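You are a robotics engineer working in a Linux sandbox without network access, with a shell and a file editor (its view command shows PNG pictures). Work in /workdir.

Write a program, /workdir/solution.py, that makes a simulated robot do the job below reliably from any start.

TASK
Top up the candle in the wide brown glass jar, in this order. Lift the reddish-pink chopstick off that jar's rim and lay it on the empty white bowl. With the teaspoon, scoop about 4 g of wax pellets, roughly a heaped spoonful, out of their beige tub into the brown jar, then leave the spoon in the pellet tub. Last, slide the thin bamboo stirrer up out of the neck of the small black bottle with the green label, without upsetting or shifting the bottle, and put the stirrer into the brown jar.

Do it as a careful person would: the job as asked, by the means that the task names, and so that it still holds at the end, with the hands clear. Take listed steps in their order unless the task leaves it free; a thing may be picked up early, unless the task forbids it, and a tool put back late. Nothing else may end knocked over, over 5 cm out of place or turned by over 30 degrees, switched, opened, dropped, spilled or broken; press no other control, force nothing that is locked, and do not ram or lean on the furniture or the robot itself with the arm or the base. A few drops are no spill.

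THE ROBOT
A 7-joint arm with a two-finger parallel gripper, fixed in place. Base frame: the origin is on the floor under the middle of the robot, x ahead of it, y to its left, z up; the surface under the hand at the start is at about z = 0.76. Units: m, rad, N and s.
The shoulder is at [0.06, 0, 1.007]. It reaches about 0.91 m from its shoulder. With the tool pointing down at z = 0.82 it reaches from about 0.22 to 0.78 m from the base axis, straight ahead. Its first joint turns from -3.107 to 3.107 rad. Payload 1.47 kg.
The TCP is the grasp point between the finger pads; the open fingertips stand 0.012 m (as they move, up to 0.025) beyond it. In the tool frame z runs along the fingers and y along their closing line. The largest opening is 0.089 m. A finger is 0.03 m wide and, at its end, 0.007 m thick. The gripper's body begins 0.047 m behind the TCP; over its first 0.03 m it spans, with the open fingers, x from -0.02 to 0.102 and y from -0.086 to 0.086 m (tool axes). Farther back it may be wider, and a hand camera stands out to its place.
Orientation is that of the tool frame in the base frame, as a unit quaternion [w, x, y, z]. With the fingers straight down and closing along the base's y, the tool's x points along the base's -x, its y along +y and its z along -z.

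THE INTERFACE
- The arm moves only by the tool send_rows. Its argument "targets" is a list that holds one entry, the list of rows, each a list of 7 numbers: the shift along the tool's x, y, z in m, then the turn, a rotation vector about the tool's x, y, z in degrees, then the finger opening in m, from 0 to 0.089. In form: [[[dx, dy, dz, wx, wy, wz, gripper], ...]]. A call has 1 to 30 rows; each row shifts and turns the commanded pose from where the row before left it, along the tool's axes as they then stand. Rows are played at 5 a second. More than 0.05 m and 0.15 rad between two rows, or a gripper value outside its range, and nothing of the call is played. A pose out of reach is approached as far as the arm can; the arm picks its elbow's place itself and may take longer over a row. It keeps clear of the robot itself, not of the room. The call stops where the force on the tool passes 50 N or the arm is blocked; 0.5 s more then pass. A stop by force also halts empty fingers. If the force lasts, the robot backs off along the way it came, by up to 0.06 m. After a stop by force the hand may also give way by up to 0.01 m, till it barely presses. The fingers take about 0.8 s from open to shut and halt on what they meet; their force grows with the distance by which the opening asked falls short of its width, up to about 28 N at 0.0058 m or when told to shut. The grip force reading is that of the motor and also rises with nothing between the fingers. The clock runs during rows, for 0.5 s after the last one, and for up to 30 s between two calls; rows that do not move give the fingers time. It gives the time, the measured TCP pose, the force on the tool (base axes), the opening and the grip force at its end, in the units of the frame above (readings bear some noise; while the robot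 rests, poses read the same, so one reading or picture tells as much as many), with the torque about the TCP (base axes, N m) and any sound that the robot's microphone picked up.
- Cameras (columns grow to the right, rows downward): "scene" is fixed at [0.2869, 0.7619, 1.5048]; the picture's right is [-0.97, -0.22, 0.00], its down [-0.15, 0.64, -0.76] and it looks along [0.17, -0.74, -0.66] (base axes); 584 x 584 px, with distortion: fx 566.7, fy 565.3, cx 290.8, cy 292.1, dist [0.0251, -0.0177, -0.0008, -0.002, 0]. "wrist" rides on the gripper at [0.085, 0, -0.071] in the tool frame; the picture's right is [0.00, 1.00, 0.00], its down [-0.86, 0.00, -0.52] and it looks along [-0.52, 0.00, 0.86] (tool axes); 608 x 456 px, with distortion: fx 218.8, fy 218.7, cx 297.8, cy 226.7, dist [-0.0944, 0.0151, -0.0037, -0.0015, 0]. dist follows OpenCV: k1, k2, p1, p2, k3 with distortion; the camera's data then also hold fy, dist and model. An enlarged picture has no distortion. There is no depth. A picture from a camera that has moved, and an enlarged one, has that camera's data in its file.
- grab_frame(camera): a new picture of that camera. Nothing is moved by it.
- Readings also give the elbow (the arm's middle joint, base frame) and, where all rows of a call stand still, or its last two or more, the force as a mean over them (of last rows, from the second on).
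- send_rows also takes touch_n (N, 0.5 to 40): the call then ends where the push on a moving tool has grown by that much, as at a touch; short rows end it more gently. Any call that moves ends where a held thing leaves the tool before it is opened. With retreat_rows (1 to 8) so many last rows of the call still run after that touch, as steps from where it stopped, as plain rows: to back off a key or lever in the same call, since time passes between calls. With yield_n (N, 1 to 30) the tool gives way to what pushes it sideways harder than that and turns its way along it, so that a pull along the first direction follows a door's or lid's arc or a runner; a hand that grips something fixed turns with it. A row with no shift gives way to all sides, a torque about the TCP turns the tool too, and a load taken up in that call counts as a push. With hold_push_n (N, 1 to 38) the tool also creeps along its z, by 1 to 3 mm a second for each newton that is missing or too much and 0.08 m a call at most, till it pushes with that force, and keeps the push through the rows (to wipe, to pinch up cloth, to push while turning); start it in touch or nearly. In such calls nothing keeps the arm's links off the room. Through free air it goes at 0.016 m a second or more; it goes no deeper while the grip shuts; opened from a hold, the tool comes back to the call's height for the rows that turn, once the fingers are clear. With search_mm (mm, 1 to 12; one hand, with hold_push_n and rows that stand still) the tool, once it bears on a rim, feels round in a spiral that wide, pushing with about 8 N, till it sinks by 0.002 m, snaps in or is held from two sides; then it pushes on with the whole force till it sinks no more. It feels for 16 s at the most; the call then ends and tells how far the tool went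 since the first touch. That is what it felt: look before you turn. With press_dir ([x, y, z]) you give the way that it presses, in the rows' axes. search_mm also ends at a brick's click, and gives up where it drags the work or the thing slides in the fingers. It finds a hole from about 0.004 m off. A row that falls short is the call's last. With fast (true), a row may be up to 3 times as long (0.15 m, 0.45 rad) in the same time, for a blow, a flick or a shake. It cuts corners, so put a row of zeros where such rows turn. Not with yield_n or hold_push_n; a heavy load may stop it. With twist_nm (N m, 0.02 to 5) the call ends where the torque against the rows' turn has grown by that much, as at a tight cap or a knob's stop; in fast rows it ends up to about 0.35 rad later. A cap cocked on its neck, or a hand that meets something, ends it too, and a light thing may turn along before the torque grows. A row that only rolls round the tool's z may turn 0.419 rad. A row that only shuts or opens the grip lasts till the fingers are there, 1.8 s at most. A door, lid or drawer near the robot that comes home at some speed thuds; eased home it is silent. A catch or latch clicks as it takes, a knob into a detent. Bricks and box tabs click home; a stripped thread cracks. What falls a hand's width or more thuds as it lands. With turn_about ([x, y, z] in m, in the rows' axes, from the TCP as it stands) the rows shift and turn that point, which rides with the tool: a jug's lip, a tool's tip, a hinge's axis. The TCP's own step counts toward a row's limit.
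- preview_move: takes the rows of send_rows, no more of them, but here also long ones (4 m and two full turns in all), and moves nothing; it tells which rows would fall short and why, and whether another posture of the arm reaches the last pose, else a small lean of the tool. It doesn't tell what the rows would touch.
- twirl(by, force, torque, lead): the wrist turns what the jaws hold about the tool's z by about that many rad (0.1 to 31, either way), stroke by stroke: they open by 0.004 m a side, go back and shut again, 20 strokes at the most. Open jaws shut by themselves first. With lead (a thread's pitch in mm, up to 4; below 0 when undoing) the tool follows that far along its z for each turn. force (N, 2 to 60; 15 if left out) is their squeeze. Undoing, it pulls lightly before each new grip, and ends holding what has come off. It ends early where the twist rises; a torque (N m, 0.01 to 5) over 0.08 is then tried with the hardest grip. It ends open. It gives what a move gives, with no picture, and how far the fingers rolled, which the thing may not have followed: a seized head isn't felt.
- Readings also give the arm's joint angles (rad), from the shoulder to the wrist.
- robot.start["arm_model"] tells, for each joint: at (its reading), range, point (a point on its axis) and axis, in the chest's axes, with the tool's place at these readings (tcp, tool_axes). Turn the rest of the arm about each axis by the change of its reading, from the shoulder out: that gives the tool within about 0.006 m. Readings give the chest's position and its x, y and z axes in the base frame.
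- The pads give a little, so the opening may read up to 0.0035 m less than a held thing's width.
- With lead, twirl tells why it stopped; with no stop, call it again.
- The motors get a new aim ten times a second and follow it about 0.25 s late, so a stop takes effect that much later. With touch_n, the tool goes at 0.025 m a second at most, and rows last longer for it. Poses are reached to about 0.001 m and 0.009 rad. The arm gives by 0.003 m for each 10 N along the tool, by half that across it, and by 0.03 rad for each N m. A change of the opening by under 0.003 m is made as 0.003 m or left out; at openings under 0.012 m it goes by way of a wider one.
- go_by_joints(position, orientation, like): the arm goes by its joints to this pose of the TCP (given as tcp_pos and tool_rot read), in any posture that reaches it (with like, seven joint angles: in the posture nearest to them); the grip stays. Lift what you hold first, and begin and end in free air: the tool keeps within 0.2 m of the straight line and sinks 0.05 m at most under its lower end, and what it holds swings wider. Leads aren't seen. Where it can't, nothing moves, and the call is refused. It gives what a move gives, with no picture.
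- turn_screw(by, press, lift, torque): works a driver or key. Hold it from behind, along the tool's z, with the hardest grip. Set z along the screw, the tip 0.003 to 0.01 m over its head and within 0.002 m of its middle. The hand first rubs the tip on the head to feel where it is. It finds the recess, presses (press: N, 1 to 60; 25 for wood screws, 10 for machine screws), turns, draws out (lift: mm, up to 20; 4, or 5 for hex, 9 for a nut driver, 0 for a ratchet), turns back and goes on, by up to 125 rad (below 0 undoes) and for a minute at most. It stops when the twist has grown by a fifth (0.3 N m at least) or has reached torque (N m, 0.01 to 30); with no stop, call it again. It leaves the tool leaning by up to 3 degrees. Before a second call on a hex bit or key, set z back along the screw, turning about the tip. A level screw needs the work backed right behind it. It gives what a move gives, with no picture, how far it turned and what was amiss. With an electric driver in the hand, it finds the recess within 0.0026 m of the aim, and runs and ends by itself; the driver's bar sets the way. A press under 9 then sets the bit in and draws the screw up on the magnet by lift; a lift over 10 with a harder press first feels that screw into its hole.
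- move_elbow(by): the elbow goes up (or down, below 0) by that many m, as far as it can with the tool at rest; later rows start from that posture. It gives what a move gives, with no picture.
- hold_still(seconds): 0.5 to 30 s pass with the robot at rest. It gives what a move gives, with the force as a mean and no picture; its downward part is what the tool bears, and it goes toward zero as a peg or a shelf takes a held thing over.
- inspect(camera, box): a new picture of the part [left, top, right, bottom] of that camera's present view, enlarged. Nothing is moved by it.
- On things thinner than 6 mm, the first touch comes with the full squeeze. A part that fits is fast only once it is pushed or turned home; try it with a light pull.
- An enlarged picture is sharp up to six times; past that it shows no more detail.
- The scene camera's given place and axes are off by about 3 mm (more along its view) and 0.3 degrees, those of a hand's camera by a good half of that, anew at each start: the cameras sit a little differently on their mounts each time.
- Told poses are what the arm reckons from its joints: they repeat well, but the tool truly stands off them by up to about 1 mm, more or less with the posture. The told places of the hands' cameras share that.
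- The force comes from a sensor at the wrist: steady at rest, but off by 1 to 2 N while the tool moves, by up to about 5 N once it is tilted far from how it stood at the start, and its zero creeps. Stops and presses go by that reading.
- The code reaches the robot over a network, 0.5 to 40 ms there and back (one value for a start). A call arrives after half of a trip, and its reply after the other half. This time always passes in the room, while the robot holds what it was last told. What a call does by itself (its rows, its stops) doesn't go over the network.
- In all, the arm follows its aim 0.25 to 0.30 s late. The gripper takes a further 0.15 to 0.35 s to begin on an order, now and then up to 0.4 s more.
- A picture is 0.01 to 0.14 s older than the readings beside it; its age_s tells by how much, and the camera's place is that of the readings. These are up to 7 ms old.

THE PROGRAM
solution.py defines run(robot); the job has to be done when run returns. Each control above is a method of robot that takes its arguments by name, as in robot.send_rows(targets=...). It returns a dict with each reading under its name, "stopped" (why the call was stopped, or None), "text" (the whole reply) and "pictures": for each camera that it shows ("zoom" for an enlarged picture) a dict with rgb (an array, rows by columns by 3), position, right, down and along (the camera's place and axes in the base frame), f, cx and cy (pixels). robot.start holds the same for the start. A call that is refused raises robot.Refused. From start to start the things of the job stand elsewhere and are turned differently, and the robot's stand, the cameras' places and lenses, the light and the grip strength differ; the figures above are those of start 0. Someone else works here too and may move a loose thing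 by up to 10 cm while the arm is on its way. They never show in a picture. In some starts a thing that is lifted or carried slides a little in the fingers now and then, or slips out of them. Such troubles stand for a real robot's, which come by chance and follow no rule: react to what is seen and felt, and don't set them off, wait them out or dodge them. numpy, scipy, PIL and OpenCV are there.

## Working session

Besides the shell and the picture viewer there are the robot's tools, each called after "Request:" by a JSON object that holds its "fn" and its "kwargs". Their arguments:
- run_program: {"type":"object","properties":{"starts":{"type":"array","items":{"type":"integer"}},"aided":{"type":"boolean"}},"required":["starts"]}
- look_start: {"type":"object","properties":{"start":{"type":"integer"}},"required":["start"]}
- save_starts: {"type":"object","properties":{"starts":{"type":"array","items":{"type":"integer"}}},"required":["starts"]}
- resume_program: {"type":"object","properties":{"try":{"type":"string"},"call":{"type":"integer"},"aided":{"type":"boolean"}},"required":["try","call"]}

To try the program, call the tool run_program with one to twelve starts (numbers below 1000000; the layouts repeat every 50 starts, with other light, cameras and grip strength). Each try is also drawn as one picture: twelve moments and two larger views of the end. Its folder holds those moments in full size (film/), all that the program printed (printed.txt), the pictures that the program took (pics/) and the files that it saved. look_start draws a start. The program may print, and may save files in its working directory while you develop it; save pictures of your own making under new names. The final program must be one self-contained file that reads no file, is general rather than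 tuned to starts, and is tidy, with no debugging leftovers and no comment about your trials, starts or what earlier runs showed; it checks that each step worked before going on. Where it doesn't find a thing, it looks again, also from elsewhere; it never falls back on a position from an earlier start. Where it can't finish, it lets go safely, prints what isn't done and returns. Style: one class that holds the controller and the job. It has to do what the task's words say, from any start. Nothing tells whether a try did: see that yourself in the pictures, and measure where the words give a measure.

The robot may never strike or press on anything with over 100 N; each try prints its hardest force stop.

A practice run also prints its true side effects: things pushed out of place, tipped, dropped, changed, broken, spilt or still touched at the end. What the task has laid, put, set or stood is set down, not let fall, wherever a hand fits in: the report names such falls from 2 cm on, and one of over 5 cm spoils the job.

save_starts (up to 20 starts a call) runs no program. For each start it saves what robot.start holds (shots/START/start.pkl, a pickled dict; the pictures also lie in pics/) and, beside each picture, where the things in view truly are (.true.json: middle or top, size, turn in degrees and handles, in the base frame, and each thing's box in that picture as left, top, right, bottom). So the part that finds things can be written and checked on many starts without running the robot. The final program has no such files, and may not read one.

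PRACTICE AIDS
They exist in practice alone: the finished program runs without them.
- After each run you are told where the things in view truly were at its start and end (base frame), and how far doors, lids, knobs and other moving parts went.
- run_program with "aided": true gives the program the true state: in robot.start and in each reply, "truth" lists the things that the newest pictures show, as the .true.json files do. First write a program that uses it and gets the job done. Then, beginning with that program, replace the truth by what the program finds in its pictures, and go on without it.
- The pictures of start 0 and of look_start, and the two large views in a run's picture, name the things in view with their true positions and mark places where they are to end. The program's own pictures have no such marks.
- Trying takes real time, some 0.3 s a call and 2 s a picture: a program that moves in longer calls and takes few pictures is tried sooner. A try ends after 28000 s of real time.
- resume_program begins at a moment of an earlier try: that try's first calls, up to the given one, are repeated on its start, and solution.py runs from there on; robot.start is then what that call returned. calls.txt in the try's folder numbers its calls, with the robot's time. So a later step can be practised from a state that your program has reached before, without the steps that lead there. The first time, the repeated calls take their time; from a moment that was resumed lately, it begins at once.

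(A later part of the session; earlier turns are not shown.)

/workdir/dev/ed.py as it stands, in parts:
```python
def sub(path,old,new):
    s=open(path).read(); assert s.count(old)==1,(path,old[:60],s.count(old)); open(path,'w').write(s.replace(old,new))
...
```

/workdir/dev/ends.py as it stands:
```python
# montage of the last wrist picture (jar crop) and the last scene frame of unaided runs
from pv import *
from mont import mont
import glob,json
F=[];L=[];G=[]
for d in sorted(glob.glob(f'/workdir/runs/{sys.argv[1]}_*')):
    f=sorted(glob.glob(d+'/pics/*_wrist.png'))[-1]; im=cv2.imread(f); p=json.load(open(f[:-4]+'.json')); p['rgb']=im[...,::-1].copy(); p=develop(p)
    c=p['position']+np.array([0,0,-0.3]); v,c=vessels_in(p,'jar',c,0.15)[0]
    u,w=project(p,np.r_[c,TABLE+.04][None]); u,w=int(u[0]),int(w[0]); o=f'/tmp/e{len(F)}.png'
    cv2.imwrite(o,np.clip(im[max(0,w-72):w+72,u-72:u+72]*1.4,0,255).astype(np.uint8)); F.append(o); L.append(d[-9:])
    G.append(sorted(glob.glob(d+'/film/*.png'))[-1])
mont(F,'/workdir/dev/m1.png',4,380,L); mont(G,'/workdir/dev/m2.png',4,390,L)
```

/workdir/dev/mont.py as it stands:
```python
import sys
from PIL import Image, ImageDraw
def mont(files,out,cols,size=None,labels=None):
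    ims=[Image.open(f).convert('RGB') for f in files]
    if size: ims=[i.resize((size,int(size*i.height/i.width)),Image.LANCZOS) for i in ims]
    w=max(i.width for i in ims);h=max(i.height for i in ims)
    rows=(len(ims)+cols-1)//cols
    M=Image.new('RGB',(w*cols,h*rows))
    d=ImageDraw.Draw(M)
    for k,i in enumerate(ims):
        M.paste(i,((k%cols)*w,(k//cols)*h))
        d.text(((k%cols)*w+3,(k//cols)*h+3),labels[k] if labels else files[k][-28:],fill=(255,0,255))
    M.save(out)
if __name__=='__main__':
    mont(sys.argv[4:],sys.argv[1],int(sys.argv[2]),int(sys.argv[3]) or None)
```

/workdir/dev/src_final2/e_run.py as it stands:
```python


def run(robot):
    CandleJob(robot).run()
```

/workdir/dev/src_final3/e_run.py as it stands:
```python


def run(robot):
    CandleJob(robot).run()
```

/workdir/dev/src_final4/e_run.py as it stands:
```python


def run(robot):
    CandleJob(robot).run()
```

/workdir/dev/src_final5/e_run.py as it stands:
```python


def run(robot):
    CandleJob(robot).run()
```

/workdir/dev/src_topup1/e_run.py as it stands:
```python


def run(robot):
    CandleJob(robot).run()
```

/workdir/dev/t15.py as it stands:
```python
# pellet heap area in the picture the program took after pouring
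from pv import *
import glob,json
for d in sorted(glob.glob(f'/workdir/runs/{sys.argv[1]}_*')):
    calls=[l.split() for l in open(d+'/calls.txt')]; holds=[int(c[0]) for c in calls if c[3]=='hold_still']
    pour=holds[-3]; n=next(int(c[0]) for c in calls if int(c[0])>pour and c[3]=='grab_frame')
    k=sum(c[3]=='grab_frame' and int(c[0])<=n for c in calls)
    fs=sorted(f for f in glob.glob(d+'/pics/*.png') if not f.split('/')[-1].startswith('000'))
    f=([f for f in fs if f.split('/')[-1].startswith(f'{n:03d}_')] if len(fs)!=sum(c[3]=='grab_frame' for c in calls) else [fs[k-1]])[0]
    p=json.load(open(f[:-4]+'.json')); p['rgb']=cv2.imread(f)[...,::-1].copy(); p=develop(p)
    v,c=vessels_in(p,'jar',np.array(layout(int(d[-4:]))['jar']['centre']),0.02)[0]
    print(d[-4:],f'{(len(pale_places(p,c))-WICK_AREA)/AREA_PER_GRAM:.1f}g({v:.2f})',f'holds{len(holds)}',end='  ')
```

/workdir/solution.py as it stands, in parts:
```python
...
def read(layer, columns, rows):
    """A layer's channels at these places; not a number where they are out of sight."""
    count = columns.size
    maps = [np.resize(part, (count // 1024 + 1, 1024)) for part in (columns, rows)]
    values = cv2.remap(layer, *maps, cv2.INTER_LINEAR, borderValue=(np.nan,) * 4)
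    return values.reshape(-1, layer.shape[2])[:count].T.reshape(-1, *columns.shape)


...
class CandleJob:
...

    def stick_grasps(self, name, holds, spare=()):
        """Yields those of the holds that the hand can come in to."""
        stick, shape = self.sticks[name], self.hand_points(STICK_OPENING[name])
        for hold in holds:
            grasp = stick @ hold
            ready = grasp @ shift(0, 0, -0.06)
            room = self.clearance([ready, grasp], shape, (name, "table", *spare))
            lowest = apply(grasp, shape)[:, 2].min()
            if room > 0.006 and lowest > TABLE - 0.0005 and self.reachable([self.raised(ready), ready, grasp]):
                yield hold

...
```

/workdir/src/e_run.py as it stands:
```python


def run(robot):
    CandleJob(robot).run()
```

Request:
{"fn": "run_program", "kwargs": {"starts": [7036,7046,4004,4009,7043,7044], "aided": true}}

```text
start 7036: the program ran to its end; ended at 37 s after 26 calls; force stops 0; side effects: stirrer is still touched; picture: runs/046_start7036/film.png
truly, at the start (base frame, m): rosewood chopstick middle [0.602, -0.284, 0.843], turned 77.0 degrees; weighing bowl middle [0.527, -0.492, 0.788], turned 115.0 degrees; teaspoon middle [0.484, 0.047, 0.767], turned -164.0 degrees; wax pellet tub middle [0.261, -0.111, 0.804], turned 177.0 degrees; amber candle jar middle [0.609, -0.307, 0.817], turned -90.0 degrees; bamboo stirrer middle [0.762, -0.086, 0.838], turned 78.0 degrees; oil bottle middle [0.763, -0.08, 0.79], turned -102.0 degrees
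truly, at the end (base frame, m): rosewood chopstick middle [0.602, -0.284, 0.843], turned 77.0 degrees; weighing bowl middle [0.527, -0.492, 0.788], turned 115.0 degrees; teaspoon middle [0.484, 0.047, 0.767], turned -164.0 degrees; wax pellet tub middle [0.261, -0.111, 0.804], turned 177.0 degrees; amber candle jar middle [0.609, -0.307, 0.817], turned -90.0 degrees; bamboo stirrer middle [0.76, -0.086, 0.968], turned 71.0 degrees; oil bottle middle [0.763, -0.08, 0.79], turned -102.0 degrees; dark chopstick middle [0.791, -0.262, 0.851], turned 45.0 degrees; petal tub middle [0.796, -0.172, 0.787], turned -90.0 degrees; star anise middle [0.68, -0.082, 0.77], turned -93.0 degrees; star anise middle [0.673, -0.105, 0.769], turned -75.0 degrees; rose petal middle [0.701, -0.064, 0.763], turned -26.0 degrees; rose petal middle [0.734, -0.15, 0.763], turned 23.0 degrees; star anise middle [0.668, -0.091, 0.768], turned -98.0 degrees; cinnamon stick middle [0.703, -0.144, 0.765], turned -127.0 degrees; star anise middle [0.665, -0.105, 0.764], turned -103.0 degrees
  open: bottle [0. 0. 0.] yaw 0.0 tilt 0 | stirrer [-1. -6. 48.] tilt 79 yaw 78.0
  shut: bottle [0. 0. 0.] yaw 0.0 tilt 0 | stirrer [-1. -1. 49.] tilt 85 yaw 70.0
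  pull: bottle [0. 0. 0.] yaw 0.0 tilt 0 | stirrer [ -2.  -6. 119.] tilt 85 yaw 70.0

start 7046: the program ran to its end; ended at 36 s after 26 calls; force stops 0; side effects: stirrer is still touched; picture: runs/046_start7046/film.png
truly, at the start (base frame, m): rosewood chopstick middle [0.602, -0.284, 0.843], turned 77.0 degrees; weighing bowl middle [0.686, -0.475, 0.788], turned 117.0 degrees; teaspoon middle [0.307, -0.172, 0.767], turned 20.0 degrees; wax pellet tub middle [0.284, -0.464, 0.804], turned 23.0 degrees; amber candle jar middle [0.609, -0.307, 0.817], turned -90.0 degrees; bamboo stirrer middle [0.762, -0.086, 0.838], turned 78.0 degrees; oil bottle middle [0.763, -0.08, 0.79], turned -102.0 degrees; rose petal middle [0.529, -0.196, 0.763], turned 8.0 degrees; rose petal middle [0.544, -0.182, 0.763], turned 6.0 degrees; rose petal middle [0.562, -0.201, 0.763], turned 11.0 degrees; rose petal middle [0.571, -0.195, 0.763], turned -80.0 degrees; rose petal middle [0.587, -0.202, 0.763], turned -57.0 degrees
truly, at the end (base frame, m): rosewood chopstick middle [0.602, -0.284, 0.843], turned 77.0 degrees; weighing bowl middle [0.686, -0.475, 0.788], turned 117.0 degrees; teaspoon middle [0.307, -0.172, 0.767], turned 20.0 degrees; wax pellet tub middle [0.284, -0.464, 0.804], turned 23.0 degrees; amber candle jar middle [0.609, -0.307, 0.817], turned -90.0 degrees; bamboo stirrer middle [0.76, -0.086, 0.969], turned 69.0 degrees; oil bottle middle [0.763, -0.08, 0.79], turned -102.0 degrees; dark chopstick middle [0.791, -0.262, 0.851], turned 45.0 degrees; petal tub middle [0.796, -0.172, 0.787], turned -90.0 degrees; star anise middle [0.68, -0.082, 0.77], turned -93.0 degrees; star anise middle [0.684, -0.102, 0.766], turned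 -108.0 degrees; rose petal middle [0.701, -0.064, 0.763], turned -26.0 degrees; star anise middle [0.673, -0.105, 0.769], turned -75.0 degrees; rose petal middle [0.734, -0.15, 0.763], turned 23.0 degrees; star anise middle [0.668, -0.091, 0.768], turned -98.0 degrees; cinnamon stick middle [0.703, -0.144, 0.765], turned -127.0 degrees
  open: bottle [0. 0. 0.] yaw 0.0 tilt 0 | stirrer [-1. -6. 48.] tilt 79 yaw 78.0
  shut: bottle [0. 1. 0.] yaw 0.0 tilt 0 | stirrer [-1.  1. 49.] tilt 85 yaw 66.0
  pull: bottle [0. 0. 0.] yaw 0.0 tilt 0 | stirrer [ -3.  -6. 118.] tilt 85 yaw 67.0

start 4004: the program ran to its end; ended at 41 s after 28 calls; force stops 0; side effects: stirrer is still touched; picture: runs/046_start4004/film.png
truly, at the start (base frame, m): rosewood chopstick middle [0.602, -0.284, 0.843], turned 77.0 degrees; weighing bowl middle [0.497, -0.462, 0.788], turned 3.0 degrees; teaspoon middle [0.471, -0.276, 0.767], turned -136.0 degrees; wax pellet tub middle [0.281, -0.336, 0.804], turned 131.0 degrees; amber candle jar middle [0.609, -0.307, 0.817], turned -90.0 degrees; bamboo stirrer middle [0.762, -0.086, 0.838], turned 78.0 degrees; oil bottle middle [0.763, -0.08, 0.79], turned -102.0 degrees; rose petal middle [0.529, -0.196, 0.763], turned 8.0 degrees; rose petal middle [0.544, -0.182, 0.763], turned 6.0 degrees; rose petal middle [0.562, -0.201, 0.763], turned 11.0 degrees; rose petal middle [0.571, -0.195, 0.763], turned -80.0 degrees; rose petal middle [0.587, -0.202, 0.763], turned -57.0 degrees; rose petal middle [0.624, -0.109, 0.763], turned -102.0 degrees; star anise middle [0.644, -0.091, 0.765], turned -102.0 degrees; star anise middle [0.654, -0.107, 0.768], turned -59.0 degrees; star anise middle [0.657, -0.082, 0.765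], turned -106.0 degrees
truly, at the end (base frame, m): rosewood chopstick middle [0.602, -0.284, 0.843], turned 77.0 degrees; weighing bowl middle [0.497, -0.462, 0.788], turned 3.0 degrees; teaspoon middle [0.471, -0.276, 0.767], turned -136.0 degrees; wax pellet tub middle [0.281, -0.336, 0.804], turned 131.0 degrees; amber candle jar middle [0.609, -0.307, 0.817], turned -90.0 degrees; bamboo stirrer middle [0.76, -0.087, 0.969], turned 76.0 degrees; oil bottle middle [0.763, -0.08, 0.79], turned -102.0 degrees; dark chopstick middle [0.791, -0.262, 0.851], turned 45.0 degrees; petal tub middle [0.796, -0.172, 0.787], turned -90.0 degrees; star anise middle [0.68, -0.082, 0.77], turned -93.0 degrees; star anise middle [0.684, -0.102, 0.766], turned -108.0 degrees; rose petal middle [0.734, -0.15, 0.763], turned 23.0 degrees; rose petal middle [0.701, -0.064, 0.763], turned -26.0 degrees; star anise middle [0.673, -0.105, 0.769], turned -75.0 degrees; cinnamon stick middle [0.703, -0.144, 0.765], turned -127.0 degrees; star anise middle [0.668, -0.091, 0.768], turned -98.0 degrees
  open: bottle [0. 0. 0.] yaw 0.0 tilt 0 | stirrer [-1. -6. 48.] tilt 79 yaw 78.0
  shut: bottle [0. 0. 0.] yaw 0.0 tilt 0 | stirrer [ 0. -1. 49.] tilt 85 yaw 76.0
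  pull: bottle [0. 0. 0.] yaw 0.0 tilt 0 | stirrer [ -4.  -7. 118.] tilt 85 yaw 76.0

start 4009: the program ran to its end; ended at 36 s after 26 calls; force stops 0; side effects: stirrer is still touched; picture: runs/046_start4009/film.png
truly, at the start (base frame, m): rosewood chopstick middle [0.284, 0.652, 0.843], turned 168.0 degrees; weighing bowl middle [0.473, 0.658, 0.788], turned -57.0 degrees; teaspoon middle [0.049, 0.478, 0.767], turned 24.0 degrees; wax pellet tub middle [0.209, 0.336, 0.804], turned -88.0 degrees; amber candle jar middle [0.307, 0.659, 0.817], turned 0.0 degrees; bamboo stirrer middle [0.085, 0.812, 0.838], turned 168.0 degrees; oil bottle middle [0.079, 0.813, 0.79], turned -12.0 degrees; lighter key middle [-0.262, 0.575, 0.78], slid to -0.0 (shut 0.0, open 0.004); candle lighter middle [-0.237, 0.575, 0.769], turned 0.0 degrees; rose candle middle [-0.068, 0.755, 0.801], turned 8.0 degrees; rose petal middle [0.109, 0.674, 0.763], turned -12.0 degrees; wicked jar middle [-0.24, 0.69, 0.816], turned 0.0 degrees; star anise middle [0.09, 0.694, 0.765], turned -12.0 degrees; star anise middle [0.068, 0.708, 0.767], turned 17.0 degrees; star anise middle [0.082, 0.707, 0.765], turned -16.0 degrees; rose petal middle [0.196, 0.579, 0.763], turned 98.0 degrees
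truly, at the end (base frame, m): rosewood chopstick middle [0.284, 0.652, 0.843], turned 168.0 degrees; weighing bowl middle [0.473, 0.658, 0.788], turned -57.0 degrees; teaspoon middle [0.049, 0.478, 0.767], turned 24.0 degrees; wax pellet tub middle [0.209, 0.336, 0.804], turned -88.0 degrees; amber candle jar middle [0.307, 0.659, 0.817], turned 0.0 degrees; bamboo stirrer middle [0.091, 0.81, 0.968], turned 153.0 degrees; oil bottle middle [0.082, 0.814, 0.79], turned -12.0 degrees; dark chopstick middle [0.262, 0.841, 0.851], turned 135.0 degrees; petal tub middle [0.171, 0.846, 0.787], turned 0.0 degrees; star anise middle [0.082, 0.73, 0.77], turned -3.0 degrees; rose petal middle [0.15, 0.784, 0.763], turned 113.0 degrees; cinnamon stick middle [0.144, 0.753, 0.765], turned -37.0 degrees; star anise middle [0.107, 0.704, 0.768], turned 31.0 degrees; star anise middle [0.068, 0.709, 0.767], turned 17.0 degrees; star anise middle [0.082, 0.707, 0.765], turned -16.0 degrees; star anise lid middle [0.086, 0.714, 0.763], turned 0.0 degrees
truly, parts that move: lighter key slides from 0 (shut) to 4 (open) mm: -0 at the start, -0 to -0 on the way, -0 at the end
  open: bottle [0. 0. 0.] yaw 0.0 tilt 0 | stirrer [ 6. -1. 48.] tilt 79 yaw 168.0
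  shut: bottle [3. 1. 0.] yaw 0.0 tilt 0 | stirrer [ 5. -1. 49.] tilt 85 yaw 152.0
  pull: bottle [3. 1. 0.] yaw 0.0 tilt 0 | stirrer [ 11.  -3. 119.] tilt 85 yaw 152.0

start 7043: the program ran to its end; ended at 34 s after 26 calls; force stops 0; side effects: stirrer is still touched; picture: runs/046_start7043/film.png
truly, at the start (base frame, m): rosewood chopstick middle [0.284, 0.652, 0.843], turned 168.0 degrees; weighing bowl middle [0.466, 0.566, 0.788], turned 109.0 degrees; teaspoon middle [0.333, 0.367, 0.767], turned 57.0 degrees; wax pellet tub middle [0.108, 0.339, 0.804], turned 98.0 degrees; amber candle jar middle [0.307, 0.659, 0.817], turned 0.0 degrees; bamboo stirrer middle [0.085, 0.812, 0.838], turned 168.0 degrees; oil bottle middle [0.079, 0.813, 0.79], turned -12.0 degrees; rose petal middle [0.196, 0.579, 0.763], turned 98.0 degrees; rose petal middle [0.109, 0.674, 0.763], turned -12.0 degrees; rose petal middle [0.202, 0.637, 0.763], turned 33.0 degrees; star anise middle [0.09, 0.694, 0.765], turned -12.0 degrees; star anise middle [0.107, 0.704, 0.768], turned 31.0 degrees; star anise middle [0.082, 0.707, 0.765], turned -16.0 degrees; star anise middle [0.068, 0.708, 0.767], turned 17.0 degrees; star anise middle [0.091, 0.718, 0.768], turned -9.0 degrees; star anise lid middle [0.086, 0.714, 0.763], turned 0.0 degrees
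truly, at the end (base frame, m): rosewood chopstick middle [0.284, 0.652, 0.843], turned 168.0 degrees; weighing bowl middle [0.466, 0.566, 0.788], turned 109.0 degrees; teaspoon middle [0.333, 0.367, 0.767], turned 57.0 degrees; wax pellet tub middle [0.108, 0.339, 0.804], turned 98.0 degrees; amber candle jar middle [0.307, 0.659, 0.817], turned 0.0 degrees; bamboo stirrer middle [0.088, 0.81, 0.968], turned 153.0 degrees; oil bottle middle [0.08, 0.813, 0.79], turned -12.0 degrees; dark chopstick middle [0.262, 0.841, 0.851], turned 135.0 degrees; petal tub middle [0.171, 0.846, 0.787], turned 0.0 degrees; star anise middle [0.082, 0.73, 0.77], turned -3.0 degrees; rose petal middle [0.15, 0.784, 0.763], turned 113.0 degrees; cinnamon stick middle [0.144, 0.753, 0.765], turned -37.0 degrees; star anise middle [0.091, 0.718, 0.768], turned -8.0 degrees; star anise middle [0.107, 0.704, 0.768], turned 31.0 degrees; star anise middle [0.068, 0.709, 0.767], turned 17.0 degrees; star anise lid middle [0.086, 0.714, 0.763], turned 0.0 degrees
  open: bottle [0. 0. 0.] yaw 0.0 tilt 0 | stirrer [ 6. -1. 48.] tilt 79 yaw 168.0
  shut: bottle [1. 0. 0.] yaw 0.0 tilt 0 | stirrer [ 4. -1. 49.] tilt 85 yaw 152.0
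  pull: bottle [1. 0. 0.] yaw 0.0 tilt 0 | stirrer [ 10.  -3. 118.] tilt 85 yaw 152.0

start 7044: the program ran to its end; ended at 38 s after 26 calls; force stops 0; side effects: stirrer is still touched; picture: runs/046_start7044/film.png
truly, at the start (base frame, m): rosewood chopstick middle [0.602, 0.166, 0.843], turned 77.0 degrees; weighing bowl middle [0.699, -0.037, 0.788], turned -71.0 degrees; teaspoon middle [0.266, 0.232, 0.767], turned 122.0 degrees; wax pellet tub middle [0.304, 0.0, 0.804], turned -131.0 degrees; amber candle jar middle [0.609, 0.143, 0.817], turned -90.0 degrees; bamboo stirrer middle [0.762, 0.364, 0.838], turned 78.0 degrees; oil bottle middle [0.763, 0.37, 0.79], turned -102.0 degrees; rose petal middle [0.529, 0.254, 0.763], turned 8.0 degrees; rose petal middle [0.562, 0.249, 0.763], turned 11.0 degrees; rose petal middle [0.544, 0.268, 0.763], turned 6.0 degrees; rose petal middle [0.571, 0.255, 0.763], turned -80.0 degrees; rose petal middle [0.587, 0.248, 0.763], turned -57.0 degrees
truly, at the end (base frame, m): rosewood chopstick middle [0.602, 0.166, 0.843], turned 77.0 degrees; weighing bowl middle [0.699, -0.037, 0.788], turned -71.0 degrees; teaspoon middle [0.266, 0.232, 0.767], turned 122.0 degrees; wax pellet tub middle [0.304, 0.0, 0.804], turned -131.0 degrees; amber candle jar middle [0.609, 0.143, 0.817], turned -90.0 degrees; bamboo stirrer middle [0.759, 0.359, 0.967], turned 55.0 degrees; oil bottle middle [0.764, 0.369, 0.79], turned -103.0 degrees; dark chopstick middle [0.791, 0.188, 0.851], turned 45.0 degrees; petal tub middle [0.796, 0.278, 0.787], turned -90.0 degrees; rose petal middle [0.735, 0.3, 0.763], turned 23.0 degrees; star anise middle [0.68, 0.368, 0.77], turned -93.0 degrees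; star anise middle [0.685, 0.348, 0.766], turned -108.0 degrees; star anise middle [0.674, 0.345, 0.769], turned -75.0 degrees; cinnamon stick middle [0.703, 0.306, 0.765], turned -127.0 degrees; rose petal middle [0.702, 0.386, 0.763], turned -26.0 degrees; star anise middle [0.669, 0.359, 0.768], turned -98.0 degrees
  open: bottle [0. 0. 0.] yaw 0.0 tilt 0 | stirrer [-1. -6. 48.] tilt 79 yaw 78.0
  shut: bottle [ 1. -1.  0.] yaw -1.0 tilt 0 | stirrer [-2. -5. 48.] tilt 82 yaw 56.0
  pull: bottle [ 1. -1.  0.] yaw -1.0 tilt 0 | stirrer [ -4. -10. 119.] tilt 82 yaw 55.0
```

```bash
cd /workdir; grep -h -E "FAIL|OVER|st:AIR" /tmp/a2.txt /tmp/b2.txt | cut -c1-260; cp dev/final_5.py solution.py
```

```text
13 go 0.141 sweep 0.141 x0 rows 0.194  short 0 j2 -0.61 low 0.92 tilt 56 top 1.18 n27 t1 ch:low118/0 sp:low36/0 sp:low63/0 sp:low24/0 st:AIR45/0
40 go 0.141 sweep 0.141 x0 rows 0.171  short 0 j2 -0.66 low 0.92 tilt 61 top 1.18 n27 t1 ch:low88/0 sp:low54/0 sp:low63/0 sp:low24/0 st:AIR44/0
```

```bash
cd /workdir; python3 - <<'EOF'
exec(open('dev/ed.py').read())
sub(D,'def stick_grasps(self, name, holds, spare=()):','def stick_grasps(self, name, holds):')
sub(D,'(name, "table", *spare))','(name, "table"))')
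EOF
dev/build.sh src/e_run.py; python3 dev/lint.py; cp solution.py dev/final_6.py; rm -rf dev/src_final6; cp -r src dev/src_final6; diff dev/final_5.py solution.py
```

```text
unused ['__init__']
never read set() undefined attr set()
undefined set()
lines 1540 long [] trailing []
blank [] [92, 180]
43a44
> STICK_OPENING = {"chopstick": AJAR, "stirrer": 0.036}
1122c1123
<     def stick_grasps(self, name, holds, spare=()):
---
>     def stick_grasps(self, name, holds):
1124c1125
<         stick = self.sticks[name]
---
>         stick, shape = self.sticks[name], self.hand_points(STICK_OPENING[name])
1128,1129c1129,1130
<             room = self.clearance([ready, grasp], self.hand_points(AJAR), (name, "table", *spare))
<             lowest = apply(grasp, self.hand_points(AJAR))[:, 2].min()
---
>             room = self.clearance([ready, grasp], shape, (name, "table"))
>             lowest = apply(grasp, shape)[:, 2].min()
1135c1136
<         self.set_grip(AJAR)
---
>         self.set_grip(STICK_OPENING[name])
1139c1140
<         on_table = apply(grasp, self.hand_points(AJAR))[:, 2].min() < TABLE + 0.003
---
>         on_table = apply(grasp, self.hand_points(self.grip))[:, 2].min() < TABLE + 0.003
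1436c1437
<         """Grips the stirrer a little more upright than it leans, which frees it from the neck."""
---
>         """Grips the stirrer more upright than it leans, which frees it from the bottle's neck and wall."""
1438,1439c1439,1440
<         direction = leaning[:3, 0]
<         stick = along(leaning[:3, 3], unit(direction + 0.25 * (UP - direction)))
---
>         slant = leaning[:3, 0] * (1, 1, 0)
>         stick = along(leaning[:3, 3] + 0.018 * slant, leaning[:3, 0] - 0.55 * slant)
```

Request:
{"fn": "run_program", "kwargs": {"starts": [8013,8040,8036,8009,8044,8041,8047,8049,8028,8020,8021,8033]}}

```text
start 8013: the program ran to its end; ended at 205 s after 128 calls; force stops 0; side effects: none; picture: runs/047_start8013/film.png
truly, at the start (base frame, m): rosewood chopstick middle [0.284, 0.652, 0.843], turned 168.0 degrees; weighing bowl middle [0.49, 0.588, 0.788], turned -50.0 degrees; teaspoon middle [0.133, 0.364, 0.767], turned 50.0 degrees; wax pellet tub middle [0.425, 0.411, 0.804], turned -173.0 degrees; amber candle jar middle [0.307, 0.659, 0.817], turned 0.0 degrees; bamboo stirrer middle [0.085, 0.812, 0.838], turned 168.0 degrees; oil bottle middle [0.079, 0.813, 0.79], turned -12.0 degrees
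truly, at the end (base frame, m): rosewood chopstick middle [0.489, 0.575, 0.82], turned -90.0 degrees; weighing bowl middle [0.49, 0.588, 0.788], turned -50.0 degrees; teaspoon middle [0.417, 0.392, 0.839], turned 70.0 degrees; wax pellet tub middle [0.426, 0.411, 0.804], turned -173.0 degrees; amber candle jar middle [0.307, 0.659, 0.817], turned 0.0 degrees; bamboo stirrer middle [0.313, 0.652, 0.811], turned -166.0 degrees; oil bottle middle [0.08, 0.813, 0.79], turned -12.0 degrees; rose petal middle [0.201, 0.612, 0.763], turned 101.0 degrees; rose petal middle [0.196, 0.579, 0.763], turned 98.0 degrees; rose petal middle [0.195, 0.621, 0.763], turned 10.0 degrees; rose petal middle [0.202, 0.637, 0.763], turned 33.0 degrees; rose petal middle [0.182, 0.594, 0.763], turned 96.0 degrees; rose bud middle [0.225, 0.701, 0.765], turned 11.0 degrees; rose bud middle [0.238, 0.71, 0.765], turned 12.0 degrees; rose bud middle [0.214, 0.706, 0.766], turned -165.0 degrees; dark chopstick middle [0.262, 0.841, 0.851], turned 135.0 degrees
The job is done.

start 8040: the program ran to its end; ended at 198 s after 125 calls; force stops 0; side effects: none; picture: runs/047_start8040/film.png
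truly, at the start (base frame, m): rosewood chopstick middle [0.284, 0.652, 0.843], turned 168.0 degrees; weighing bowl middle [0.461, 0.531, 0.788], turned 12.0 degrees; teaspoon middle [0.149, 0.341, 0.767], turned 68.0 degrees; wax pellet tub middle [0.102, 0.505, 0.804], turned 106.0 degrees; amber candle jar middle [0.307, 0.659, 0.817], turned 0.0 degrees; bamboo stirrer middle [0.085, 0.812, 0.838], turned 168.0 degrees; oil bottle middle [0.079, 0.813, 0.79], turned -12.0 degrees; rose petal middle [0.196, 0.579, 0.763], turned 98.0 degrees; rose petal middle [0.182, 0.594, 0.763], turned 96.0 degrees; rose petal middle [0.201, 0.612, 0.763], turned 101.0 degrees; rose petal middle [0.195, 0.621, 0.763], turned 10.0 degrees; rose petal middle [0.202, 0.637, 0.763], turned 33.0 degrees
truly, at the end (base frame, m): rosewood chopstick middle [0.457, 0.519, 0.82], turned -105.0 degrees; weighing bowl middle [0.461, 0.531, 0.788], turned 11.0 degrees; teaspoon middle [0.096, 0.485, 0.84], turned 70.0 degrees; wax pellet tub middle [0.103, 0.505, 0.804], turned 106.0 degrees; amber candle jar middle [0.307, 0.659, 0.817], turned 0.0 degrees; bamboo stirrer middle [0.315, 0.663, 0.811], turned 144.0 degrees; oil bottle middle [0.08, 0.813, 0.79], turned -12.0 degrees; rose petal middle [0.201, 0.612, 0.763], turned 101.0 degrees; rose petal middle [0.196, 0.579, 0.763], turned 98.0 degrees; rose petal middle [0.195, 0.621, 0.763], turned 10.0 degrees; rose petal middle [0.202, 0.637, 0.763], turned 33.0 degrees; rose petal middle [0.182, 0.594, 0.763], turned 96.0 degrees; rose bud middle [0.225, 0.701, 0.765], turned 11.0 degrees; rose bud middle [0.238, 0.71, 0.765], turned 12.0 degrees; rose bud middle [0.214, 0.706, 0.766], turned -165.0 degrees; dark chopstick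 middle [0.262, 0.841, 0.851], turned 135.0 degrees
The job is done.

start 8036: the program ran to its end; ended at 237 s after 142 calls; force stops 0; side effects: none; picture: runs/047_start8036/film.png
truly, at the start (base frame, m): rosewood chopstick middle [0.602, -0.284, 0.843], turned 77.0 degrees; weighing bowl middle [0.527, -0.492, 0.788], turned 115.0 degrees; teaspoon middle [0.484, 0.047, 0.767], turned -164.0 degrees; wax pellet tub middle [0.261, -0.111, 0.804], turned 177.0 degrees; amber candle jar middle [0.609, -0.307, 0.817], turned -90.0 degrees; bamboo stirrer middle [0.762, -0.086, 0.838], turned 78.0 degrees; oil bottle middle [0.763, -0.08, 0.79], turned -102.0 degrees; rose petal middle [0.529, -0.196, 0.763], turned 8.0 degrees; rose petal middle [0.544, -0.182, 0.763], turned 6.0 degrees; rose petal middle [0.562, -0.201, 0.763], turned 11.0 degrees; rose petal middle [0.571, -0.195, 0.763], turned -80.0 degrees
truly, at the end (base frame, m): rosewood chopstick middle [0.514, -0.489, 0.82], turned 165.0 degrees; weighing bowl middle [0.527, -0.492, 0.788], turned 115.0 degrees; teaspoon middle [0.239, -0.102, 0.839], turned -28.0 degrees; wax pellet tub middle [0.261, -0.111, 0.804], turned 177.0 degrees; amber candle jar middle [0.609, -0.307, 0.817], turned -90.0 degrees; bamboo stirrer middle [0.621, -0.308, 0.812], turned 111.0 degrees; oil bottle middle [0.763, -0.081, 0.79], turned -102.0 degrees; rose petal middle [0.562, -0.201, 0.763], turned 11.0 degrees; rose petal middle [0.529, -0.196, 0.763], turned 8.0 degrees; rose petal middle [0.571, -0.195, 0.763], turned -80.0 degrees; rose petal middle [0.587, -0.202, 0.763], turned -57.0 degrees; rose petal middle [0.544, -0.182, 0.763], turned 6.0 degrees; rose bud middle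 [0.651, -0.226, 0.765], turned -79.0 degrees; rose bud middle [0.66, -0.238, 0.765], turned -78.0 degrees; rose bud middle [0.656, -0.215, 0.766], turned 105.0 degrees; rose bud middle [0.676, -0.235, 0.767], turned -115.0 degrees
truly, parts that move: lighter key slides from 0 (shut) to 4 (open) mm: -0 at the start, -0 to -0 on the way, -0 at the end
The job is done.

start 8009: the program ran to its end; ended at 205 s after 129 calls; force stops 0; side effects: none; picture: runs/047_start8009/film.png
truly, at the start (base frame, m): rosewood chopstick middle [0.284, 0.652, 0.843], turned 168.0 degrees; weighing bowl middle [0.473, 0.658, 0.788], turned -57.0 degrees; teaspoon middle [0.049, 0.478, 0.767], turned 24.0 degrees; wax pellet tub middle [0.209, 0.336, 0.804], turned -88.0 degrees; amber candle jar middle [0.307, 0.659, 0.817], turned 0.0 degrees; bamboo stirrer middle [0.085, 0.812, 0.838], turned 168.0 degrees; oil bottle middle [0.079, 0.813, 0.79], turned -12.0 degrees
truly, at the end (base frame, m): rosewood chopstick middle [0.469, 0.644, 0.82], turned -105.0 degrees; weighing bowl middle [0.473, 0.658, 0.788], turned -57.0 degrees; teaspoon middle [0.203, 0.317, 0.839], turned 70.0 degrees; wax pellet tub middle [0.212, 0.337, 0.804], turned -88.0 degrees; amber candle jar middle [0.307, 0.659, 0.817], turned 0.0 degrees; bamboo stirrer middle [0.317, 0.658, 0.811], turned 108.0 degrees; oil bottle middle [0.08, 0.813, 0.79], turned -12.0 degrees; rose petal middle [0.201, 0.612, 0.763], turned 101.0 degrees; rose petal middle [0.196, 0.579, 0.763], turned 98.0 degrees; rose petal middle [0.195, 0.621, 0.763], turned 10.0 degrees; rose petal middle [0.202, 0.637, 0.763], turned 33.0 degrees; rose petal middle [0.182, 0.594, 0.763], turned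 96.0 degrees; rose bud middle [0.225, 0.701, 0.765], turned 11.0 degrees; rose bud middle [0.238, 0.71, 0.765], turned 12.0 degrees; rose bud middle [0.214, 0.706, 0.766], turned -165.0 degrees; dark chopstick middle [0.262, 0.841, 0.851], turned 135.0 degrees
The job is done.

start 8044: the program ran to its end; ended at 266 s after 172 calls; force stops 0; side effects: none; picture: runs/047_start8044/film.png
truly, at the start (base frame, m): rosewood chopstick middle [0.602, 0.166, 0.843], turned 77.0 degrees; weighing bowl middle [0.699, -0.037, 0.788], turned -71.0 degrees; teaspoon middle [0.266, 0.232, 0.767], turned 122.0 degrees; wax pellet tub middle [0.304, 0.0, 0.804], turned -131.0 degrees; amber candle jar middle [0.609, 0.143, 0.817], turned -90.0 degrees; bamboo stirrer middle [0.762, 0.364, 0.838], turned 78.0 degrees; oil bottle middle [0.763, 0.37, 0.79], turned -102.0 degrees
truly, at the end (base frame, m): rosewood chopstick middle [0.69, -0.043, 0.82], turned -150.0 degrees; weighing bowl middle [0.699, -0.037, 0.788], turned -71.0 degrees; teaspoon middle [0.282, -0.005, 0.839], turned 15.0 degrees; wax pellet tub middle [0.305, -0.001, 0.804], turned -131.0 degrees; amber candle jar middle [0.609, 0.143, 0.817], turned -90.0 degrees; bamboo stirrer middle [0.614, 0.152, 0.811], turned 178.0 degrees; oil bottle middle [0.763, 0.37, 0.79], turned -102.0 degrees; rose petal middle [0.621, 0.207, 0.762], turned 7.0 degrees; rose petal middle [0.565, 0.241, 0.763], turned -119.0 degrees; rose petal middle [0.562, 0.249, 0.763], turned 11.0 degrees; rose petal middle [0.529, 0.254, 0.763], turned 8.0 degrees; rose petal middle [0.587, 0.248, 0.763], turned -57.0 degrees; rose petal middle [0.571, 0.255, 0.763], turned -80.0 degrees; rose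 petal middle [0.669, 0.172, 0.763], turned -9.0 degrees; rose petal middle [0.544, 0.268, 0.763], turned 6.0 degrees; rose bud middle [0.651, 0.224, 0.765], turned -79.0 degrees
Trying to spoon the pellets into the jar: the spoon slipped out of the fingers.
The job is done.

start 8041: the program ran to its end; ended at 209 s after 129 calls; force stops 0; side effects: none; picture: runs/047_start8041/film.png
truly, at the start (base frame, m): rosewood chopstick middle [0.662, 0.332, 0.843], turned 123.0 degrees; weighing bowl middle [0.72, 0.115, 0.788], turned -163.0 degrees; teaspoon middle [0.271, 0.437, 0.767], turned 176.0 degrees; wax pellet tub middle [0.434, 0.094, 0.804], turned 107.0 degrees; amber candle jar middle [0.683, 0.32, 0.817], turned -45.0 degrees; bamboo stirrer middle [0.634, 0.585, 0.838], turned 123.0 degrees; oil bottle middle [0.631, 0.59, 0.79], turned -57.0 degrees; rose petal middle [0.548, 0.341, 0.763], turned 53.0 degrees; rose petal middle [0.549, 0.362, 0.763], turned 51.0 degrees; rose petal middle [0.575, 0.361, 0.763], turned 56.0 degrees
truly, at the end (base frame, m): rosewood chopstick middle [0.712, 0.104, 0.82], turned -135.0 degrees; weighing bowl middle [0.72, 0.115, 0.788], turned -163.0 degrees; teaspoon middle [0.416, 0.084, 0.839], turned 28.0 degrees; wax pellet tub middle [0.435, 0.093, 0.804], turned 107.0 degrees; amber candle jar middle [0.683, 0.32, 0.817], turned -45.0 degrees; bamboo stirrer middle [0.692, 0.318, 0.811], turned 103.0 degrees; oil bottle middle [0.631, 0.589, 0.79], turned -57.0 degrees; rose petal middle [0.575, 0.361, 0.763], turned 56.0 degrees; rose petal middle [0.548, 0.341, 0.763], turned 53.0 degrees; rose petal middle [0.646, 0.374, 0.762], turned 52.0 degrees; rose petal middle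 [0.577, 0.372, 0.763], turned -35.0 degrees; rose petal middle [0.593, 0.379, 0.763], turned -12.0 degrees; rose petal middle [0.549, 0.362, 0.763], turned 51.0 degrees; rose bud middle [0.655, 0.408, 0.765], turned -34.0 degrees; rose bud middle [0.67, 0.404, 0.765], turned -33.0 degrees; rose bud middle [0.65, 0.418, 0.766], turned 150.0 degrees
truly, parts that move: lighter key slides from 0 (shut) to 4 (open) mm: -0 at the start, -0 to -0 on the way, -0 at the end
The job is done.

start 8047: the program ran to its end; ended at 261 s after 164 calls; force stops 0; side effects: none; picture: runs/047_start8047/film.png
truly, at the start (base frame, m): rosewood chopstick middle [0.652, -0.234, 0.843], turned 77.0 degrees; weighing bowl middle [0.676, -0.449, 0.788], turned -95.0 degrees; teaspoon middle [0.403, 0.043, 0.767], turned -66.0 degrees; wax pellet tub middle [0.408, -0.315, 0.804], turned -134.0 degrees; amber candle jar middle [0.659, -0.257, 0.817], turned -90.0 degrees; bamboo stirrer middle [0.812, -0.036, 0.838], turned 78.0 degrees; oil bottle middle [0.813, -0.03, 0.79], turned -102.0 degrees
truly, at the end (base frame, m): rosewood chopstick middle [0.664, -0.449, 0.82], turned -180.0 degrees; weighing bowl middle [0.676, -0.449, 0.788], turned -95.0 degrees; teaspoon middle [0.39, -0.308, 0.84], turned -22.0 degrees; wax pellet tub middle [0.412, -0.312, 0.804], turned -134.0 degrees; amber candle jar middle [0.659, -0.257, 0.817], turned -90.0 degrees; bamboo stirrer middle [0.67, -0.266, 0.812], turned -150.0 degrees; oil bottle middle [0.813, -0.03, 0.79], turned -102.0 degrees; rose petal middle [0.612, -0.151, 0.763], turned 11.0 degrees; rose petal middle [0.579, -0.146, 0.763], turned 8.0 degrees; rose petal middle [0.621, -0.146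, 0.763], turned -80.0 degrees; rose petal middle [0.637, -0.152, 0.763], turned -57.0 degrees; rose bud middle [0.701, -0.176, 0.765], turned -79.0 degrees; rose bud middle [0.71, -0.188, 0.765], turned -78.0 degrees; rose bud middle [0.706, -0.165, 0.766], turned 105.0 degrees; dark chopstick middle [0.841, -0.212, 0.851], turned 45.0 degrees; rose bud middle [0.726, -0.185, 0.767], turned -115.0 degrees
truly, parts that move: right table drawer slides from 0 (shut) to 320 (open) mm: 0 at the start, 0 to 0 on the way, 0 at the end; lighter key slides from 0 (shut) to 4 (open) mm: -0 at the start, -0 to -0 on the way, -0 at the end
Trying to spoon the pellets into the jar: the spoon was moved.
The job is done.

start 8049: the program ran to its end; ended at 202 s after 128 calls; force stops 0; side effects: none; picture: runs/047_start8049/film.png
truly, at the start (base frame, m): rosewood chopstick middle [0.234, 0.652, 0.843], turned 168.0 degrees; weighing bowl middle [0.429, 0.642, 0.788], turned -34.0 degrees; teaspoon middle [0.16, 0.406, 0.767], turned 60.0 degrees; wax pellet tub middle [0.419, 0.387, 0.804], turned -174.0 degrees; amber candle jar middle [0.257, 0.659, 0.817], turned 0.0 degrees; bamboo stirrer middle [0.035, 0.812, 0.838], turned 168.0 degrees; oil bottle middle [0.029, 0.813, 0.79], turned -12.0 degrees; rose petal middle [0.146, 0.579, 0.763], turned 98.0 degrees; rose petal middle [0.132, 0.594, 0.763], turned 96.0 degrees; rose petal middle [0.151, 0.612, 0.763], turned 101.0 degrees; rose petal middle [0.145, 0.621, 0.763], turned 10.0 degrees; rose petal middle [0.152, 0.637, 0.763], turned 33.0 degrees
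truly, at the end (base frame, m): rosewood chopstick middle [0.43, 0.631, 0.82], turned -90.0 degrees; weighing bowl middle [0.429, 0.642, 0.788], turned -34.0 degrees; teaspoon middle [0.413, 0.366, 0.839], turned 75.0 degrees; wax pellet tub middle [0.419, 0.387, 0.804], turned -174.0 degrees; amber candle jar middle [0.257, 0.659, 0.817], turned 0.0 degrees; bamboo stirrer middle [0.271, 0.656, 0.812], turned 94.0 degrees; oil bottle middle [0.03, 0.813, 0.79], turned -12.0 degrees; rose petal middle [0.151, 0.612, 0.763], turned 101.0 degrees; rose petal middle [0.146, 0.579, 0.763], turned 98.0 degrees; rose petal middle [0.145, 0.621, 0.763], turned 10.0 degrees; rose petal middle [0.152, 0.637, 0.763], turned 33.0 degrees; rose petal middle [0.132, 0.594, 0.763], turned 96.0 degrees; rose bud middle [0.175, 0.701, 0.765], turned 11.0 degrees; rose bud middle [0.188, 0.71, 0.765], turned 12.0 degrees; rose bud middle [0.164, 0.706, 0.766], turned -165.0 degrees; dark chopstick middle [0.212, 0.841, 0.851], turned 135.0 degrees
The job is done.

start 8028: the program ran to its end; ended at 198 s after 126 calls; force stops 0; side effects: none; picture: runs/047_start8028/film.png
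truly, at the start (base frame, m): rosewood chopstick middle [0.602, -0.334, 0.843], turned 77.0 degrees; weighing bowl middle [0.583, -0.518, 0.788], turned -77.0 degrees; teaspoon middle [0.246, -0.101, 0.767], turned -111.0 degrees; wax pellet tub middle [0.386, -0.117, 0.804], turned -53.0 degrees; amber candle jar middle [0.609, -0.357, 0.817], turned -90.0 degrees; bamboo stirrer middle [0.762, -0.136, 0.838], turned 78.0 degrees; oil bottle middle [0.763, -0.13, 0.79], turned -102.0 degrees
truly, at the end (base frame, m): rosewood chopstick middle [0.572, -0.518, 0.82], turned 180.0 degrees; weighing bowl middle [0.583, -0.518, 0.788], turned -77.0 degrees; teaspoon middle [0.37, -0.108, 0.84], turned -33.0 degrees; wax pellet tub middle [0.386, -0.122, 0.804], turned -53.0 degrees; amber candle jar middle [0.609, -0.357, 0.817], turned -90.0 degrees; bamboo stirrer middle [0.621, -0.353, 0.812], turned -93.0 degrees; oil bottle middle [0.763, -0.13, 0.79], turned -102.0 degrees; rose petal middle [0.562, -0.251, 0.763], turned 11.0 degrees; rose petal middle [0.529, -0.246, 0.763], turned 8.0 degrees; rose petal middle [0.571, -0.245, 0.763], turned -80.0 degrees; rose petal middle [0.587, -0.252, 0.763], turned -57.0 degrees; rose bud middle [0.651, -0.276, 0.765], turned -79.0 degrees; rose bud middle [0.66, -0.288, 0.765], turned -78.0 degrees; rose bud middle [0.656, -0.265, 0.766], turned 105.0 degrees; dark chopstick middle [0.791, -0.312, 0.851], turned 45.0 degrees; rose bud middle [0.676, -0.285, 0.767], turned -115.0 degrees
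truly, parts that move: lighter key slides from 0 (shut) to 4 (open) mm: -0 at the start, -0 to -0 on the way, -0 at the end
The job is done.

start 8020: the program ran to its end; ended at 272 s after 173 calls; force stops 0; side effects: none; picture: runs/047_start8020/film.png
truly, at the start (base frame, m): rosewood chopstick middle [0.473, -0.45, 0.843], turned 33.0 degrees; weighing bowl middle [0.422, -0.689, 0.788], turned -92.0 degrees; teaspoon middle [0.504, 0.019, 0.767], turned -127.0 degrees; wax pellet tub middle [0.178, -0.337, 0.804], turned -79.0 degrees; amber candle jar middle [0.461, -0.471, 0.817], turned -135.0 degrees; bamboo stirrer middle [0.726, -0.422, 0.838], turned 33.0 degrees; oil bottle middle [0.731, -0.419, 0.79], turned -147.0 degrees
truly, at the end (base frame, m): rosewood chopstick middle [0.411, -0.681, 0.82], turned 135.0 degrees; weighing bowl middle [0.421, -0.689, 0.788], turned -93.0 degrees; teaspoon middle [0.162, -0.322, 0.84], turned -49.0 degrees; wax pellet tub middle [0.177, -0.339, 0.804], turned -79.0 degrees; amber candle jar middle [0.461, -0.471, 0.817], turned -135.0 degrees; bamboo stirrer middle [0.469, -0.469, 0.811], turned -100.0 degrees; oil bottle middle [0.731, -0.42, 0.79], turned -147.0 degrees; rose petal middle [0.503, -0.362, 0.763], turned -34.0 degrees; rose petal middle [0.483, -0.336, 0.763], turned -37.0 degrees; rose petal middle [0.513, -0.365, 0.763], turned -125.0 degrees; rose petal middle [0.52, -0.381, 0.763], turned -102.0 degrees; rose petal middle [0.503, -0.337, 0.763], turned -39.0 degrees; rose bud middle [0.549, -0.443, 0.765], turned -124.0 degrees; rose bud middle [0.546, -0.458, 0.765], turned -123.0 degrees; dark chopstick middle [0.622, -0.568, 0.851], turned 0.0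 degrees; rose bud middle [0.56, -0.438, 0.766], turned 60.0 degrees
truly, parts that move: lighter key slides from 0 (shut) to 4 (open) mm: -0 at the start, -0 to -0 on the way, -0 at the end; kitchen scale tare button slides from 0 (shut) to 2 (open) mm: -0 at the start, -0 to -0 on the way, -0 at the end
Trying to spoon the pellets into the jar: the spoon was moved.
The job is done.

start 8021: the program ran to its end; ended at 220 s after 132 calls; force stops 0; side effects: none; picture: runs/047_start8021/film.png
truly, at the start (base frame, m): rosewood chopstick middle [0.652, -0.184, 0.843], turned 77.0 degrees; weighing bowl middle [0.709, -0.389, 0.788], turned -57.0 degrees; teaspoon middle [0.41, 0.164, 0.767], turned -53.0 degrees; wax pellet tub middle [0.351, -0.246, 0.804], turned -117.0 degrees; amber candle jar middle [0.659, -0.207, 0.817], turned -90.0 degrees; bamboo stirrer middle [0.812, 0.014, 0.838], turned 78.0 degrees; oil bottle middle [0.813, 0.02, 0.79], turned -102.0 degrees
truly, at the end (base frame, m): rosewood chopstick middle [0.697, -0.386, 0.82], turned 165.0 degrees; weighing bowl middle [0.709, -0.389, 0.788], turned -57.0 degrees; teaspoon middle [0.333, -0.24, 0.84], turned -19.0 degrees; wax pellet tub middle [0.353, -0.252, 0.804], turned -117.0 degrees; amber candle jar middle [0.659, -0.207, 0.817], turned -90.0 degrees; bamboo stirrer middle [0.671, -0.211, 0.812], turned 93.0 degrees; oil bottle middle [0.813, 0.02, 0.79], turned -102.0 degrees; rose petal middle [0.612, -0.101, 0.763], turned 11.0 degrees; rose petal middle [0.579, -0.096, 0.763], turned 8.0 degrees; rose petal middle [0.621, -0.096, 0.763], turned -80.0 degrees; rose petal middle [0.637, -0.102, 0.763], turned -57.0 degrees; rose petal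 middle [0.594, -0.083, 0.763], turned 6.0 degrees; rose bud middle [0.701, -0.126, 0.765], turned -79.0 degrees; rose bud middle [0.71, -0.138, 0.765], turned -78.0 degrees; rose bud middle [0.706, -0.115, 0.766], turned 105.0 degrees; dark chopstick middle [0.841, -0.162, 0.851], turned 45.0 degrees
truly, parts that move: lighter key slides from 0 (shut) to 4 (open) mm: -0 at the start, -0 to -0 on the way, -0 at the end
The job is done.

start 8033: the program ran to its end; ended at 353 s after 305 calls; force stops 0; side effects: none; picture: runs/047_start8033/film.png
truly, at the start (base frame, m): rosewood chopstick middle [0.234, 0.652, 0.843], turned 168.0 degrees; weighing bowl middle [0.431, 0.747, 0.788], turned 112.0 degrees; teaspoon middle [0.043, 0.336, 0.767], turned -157.0 degrees; wax pellet tub middle [0.427, 0.338, 0.804], turned 12.0 degrees; amber candle jar middle [0.257, 0.659, 0.817], turned 0.0 degrees; bamboo stirrer middle [0.035, 0.812, 0.838], turned 168.0 degrees; oil bottle middle [0.029, 0.813, 0.79], turned -12.0 degrees
truly, at the end (base frame, m): rosewood chopstick middle [0.418, 0.749, 0.82], turned 180.0 degrees; weighing bowl middle [0.431, 0.747, 0.788], turned 112.0 degrees; teaspoon middle [0.421, 0.317, 0.839], turned 75.0 degrees; wax pellet tub middle [0.427, 0.338, 0.804], turned 12.0 degrees; amber candle jar middle [0.257, 0.659, 0.817], turned 0.0 degrees; bamboo stirrer middle [0.263, 0.669, 0.812], turned 172.0 degrees; oil bottle middle [0.03, 0.813, 0.79], turned -12.0 degrees; rose petal middle [0.151, 0.612, 0.763], turned 101.0 degrees; rose petal middle [0.146, 0.579, 0.763], turned 98.0 degrees; rose petal middle [0.145, 0.621, 0.763], turned 10.0 degrees; rose petal middle [0.152, 0.637, 0.763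], turned 33.0 degrees; rose petal middle [0.132, 0.594, 0.763], turned 96.0 degrees; rose bud middle [0.175, 0.701, 0.765], turned 11.0 degrees; rose bud middle [0.188, 0.71, 0.765], turned 12.0 degrees; rose bud middle [0.164, 0.706, 0.766], turned -165.0 degrees; dark chopstick middle [0.212, 0.841, 0.851], turned 135.0 degrees
Trying to spoon the pellets into the jar: the spoon can't be reached.
Trying to spoon the pellets into the jar: the spoon slipped out of the fingers.
The job is done.
```

```bash
cd /workdir; cmp solution.py dev/final_6.py && echo "solution = final_6"; cd dev; export OMP_NUM_THREADS=1; python3 ends.py 047; python3 t15.py 047; echo; sed -n '38,100p' ../runs/047_start8033/calls.txt | awk '{print $1":"$2":"substr($4,1,4)}' | tr '\n' ' '; cd ..; grep -n -i -E "open\(|imread|imwrite|pickle|json|truth|debug|todo|trial|start [0-9]" solution.py; grep -n "^class \|^import \|^from \|print(" solution.py; tail -4 solution.py
```

```text
solution = final_6
8009 3.0g(0.71) holds4  8013 3.4g(0.66) holds4  8020 4.7g(0.70) holds4  8021 5.0g(0.62) holds4  8028 3.6g(0.71) holds4  8033 4.1g(0.78) holds4  8036 3.6g(0.72) holds4  8040 4.6g(0.75) holds4  8041 3.6g(0.64) holds4  8044 3.3g(0.58) holds4  8047 5.0g(0.68) holds4  8049 3.4g(0.69) holds4  
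38:56.9:send 39:58.8:go_b 40:58.8:grab 41:60.1:go_b 42:60.1:grab 43:62.5:go_b 44:62.5:grab 45:64.7:go_b 46:64.8:grab 47:67.4:go_b 48:67.4:grab 49:72.7:go_b 50:72.7:grab 51:77.2:go_b 52:77.2:grab 53:80.1:go_b 54:80.9:go_b 55:81.7:go_b 56:88.2:go_b 57:90.9:go_b 58:90.9:grab 59:93.3:send 60:95.8:go_b 61:96.6:go_b 62:97.4:go_b 63:98.2:go_b 64:99.0:go_b 65:99.7:go_b 66:100.5:go_b 67:101.3:go_b 68:102.1:go_b 69:102.8:go_b 70:103.6:go_b 71:104.4:go_b 72:105.2:go_b 73:106.7:send 74:108.5:send 75:109.2:go_b 76:110.0:go_b 77:110.8:go_b 78:111.5:go_b 79:112.3:go_b 80:113.1:go_b 81:113.9:go_b 82:114.6:go_b 83:115.4:go_b 84:116.2:go_b 85:121.8:go_b 86:122.6:go_b 87:122.6:grab 88:125.0:go_b 89:125.0:grab 90:127.8:go_b 91:127.8:grab 92:130.3:send 93:133.3:go_b 94:133.3:prev 95:134.9:send 96:134.9:grab 97:137.7:send 98:137.7:grab 99:139.9:send 100:142.1:send 6:from itertools import product
8:import cv2
9:import numpy as np
10:from scipy.spatial.transform import Rotation
519:class CandleJob:
1517:                print(f"Trying to {task}: {trouble}.")
1535:        print("Not done: " + "; ".join(left) + "." if left else "The job is done.")


def run(robot):
    CandleJob(robot).run()
```

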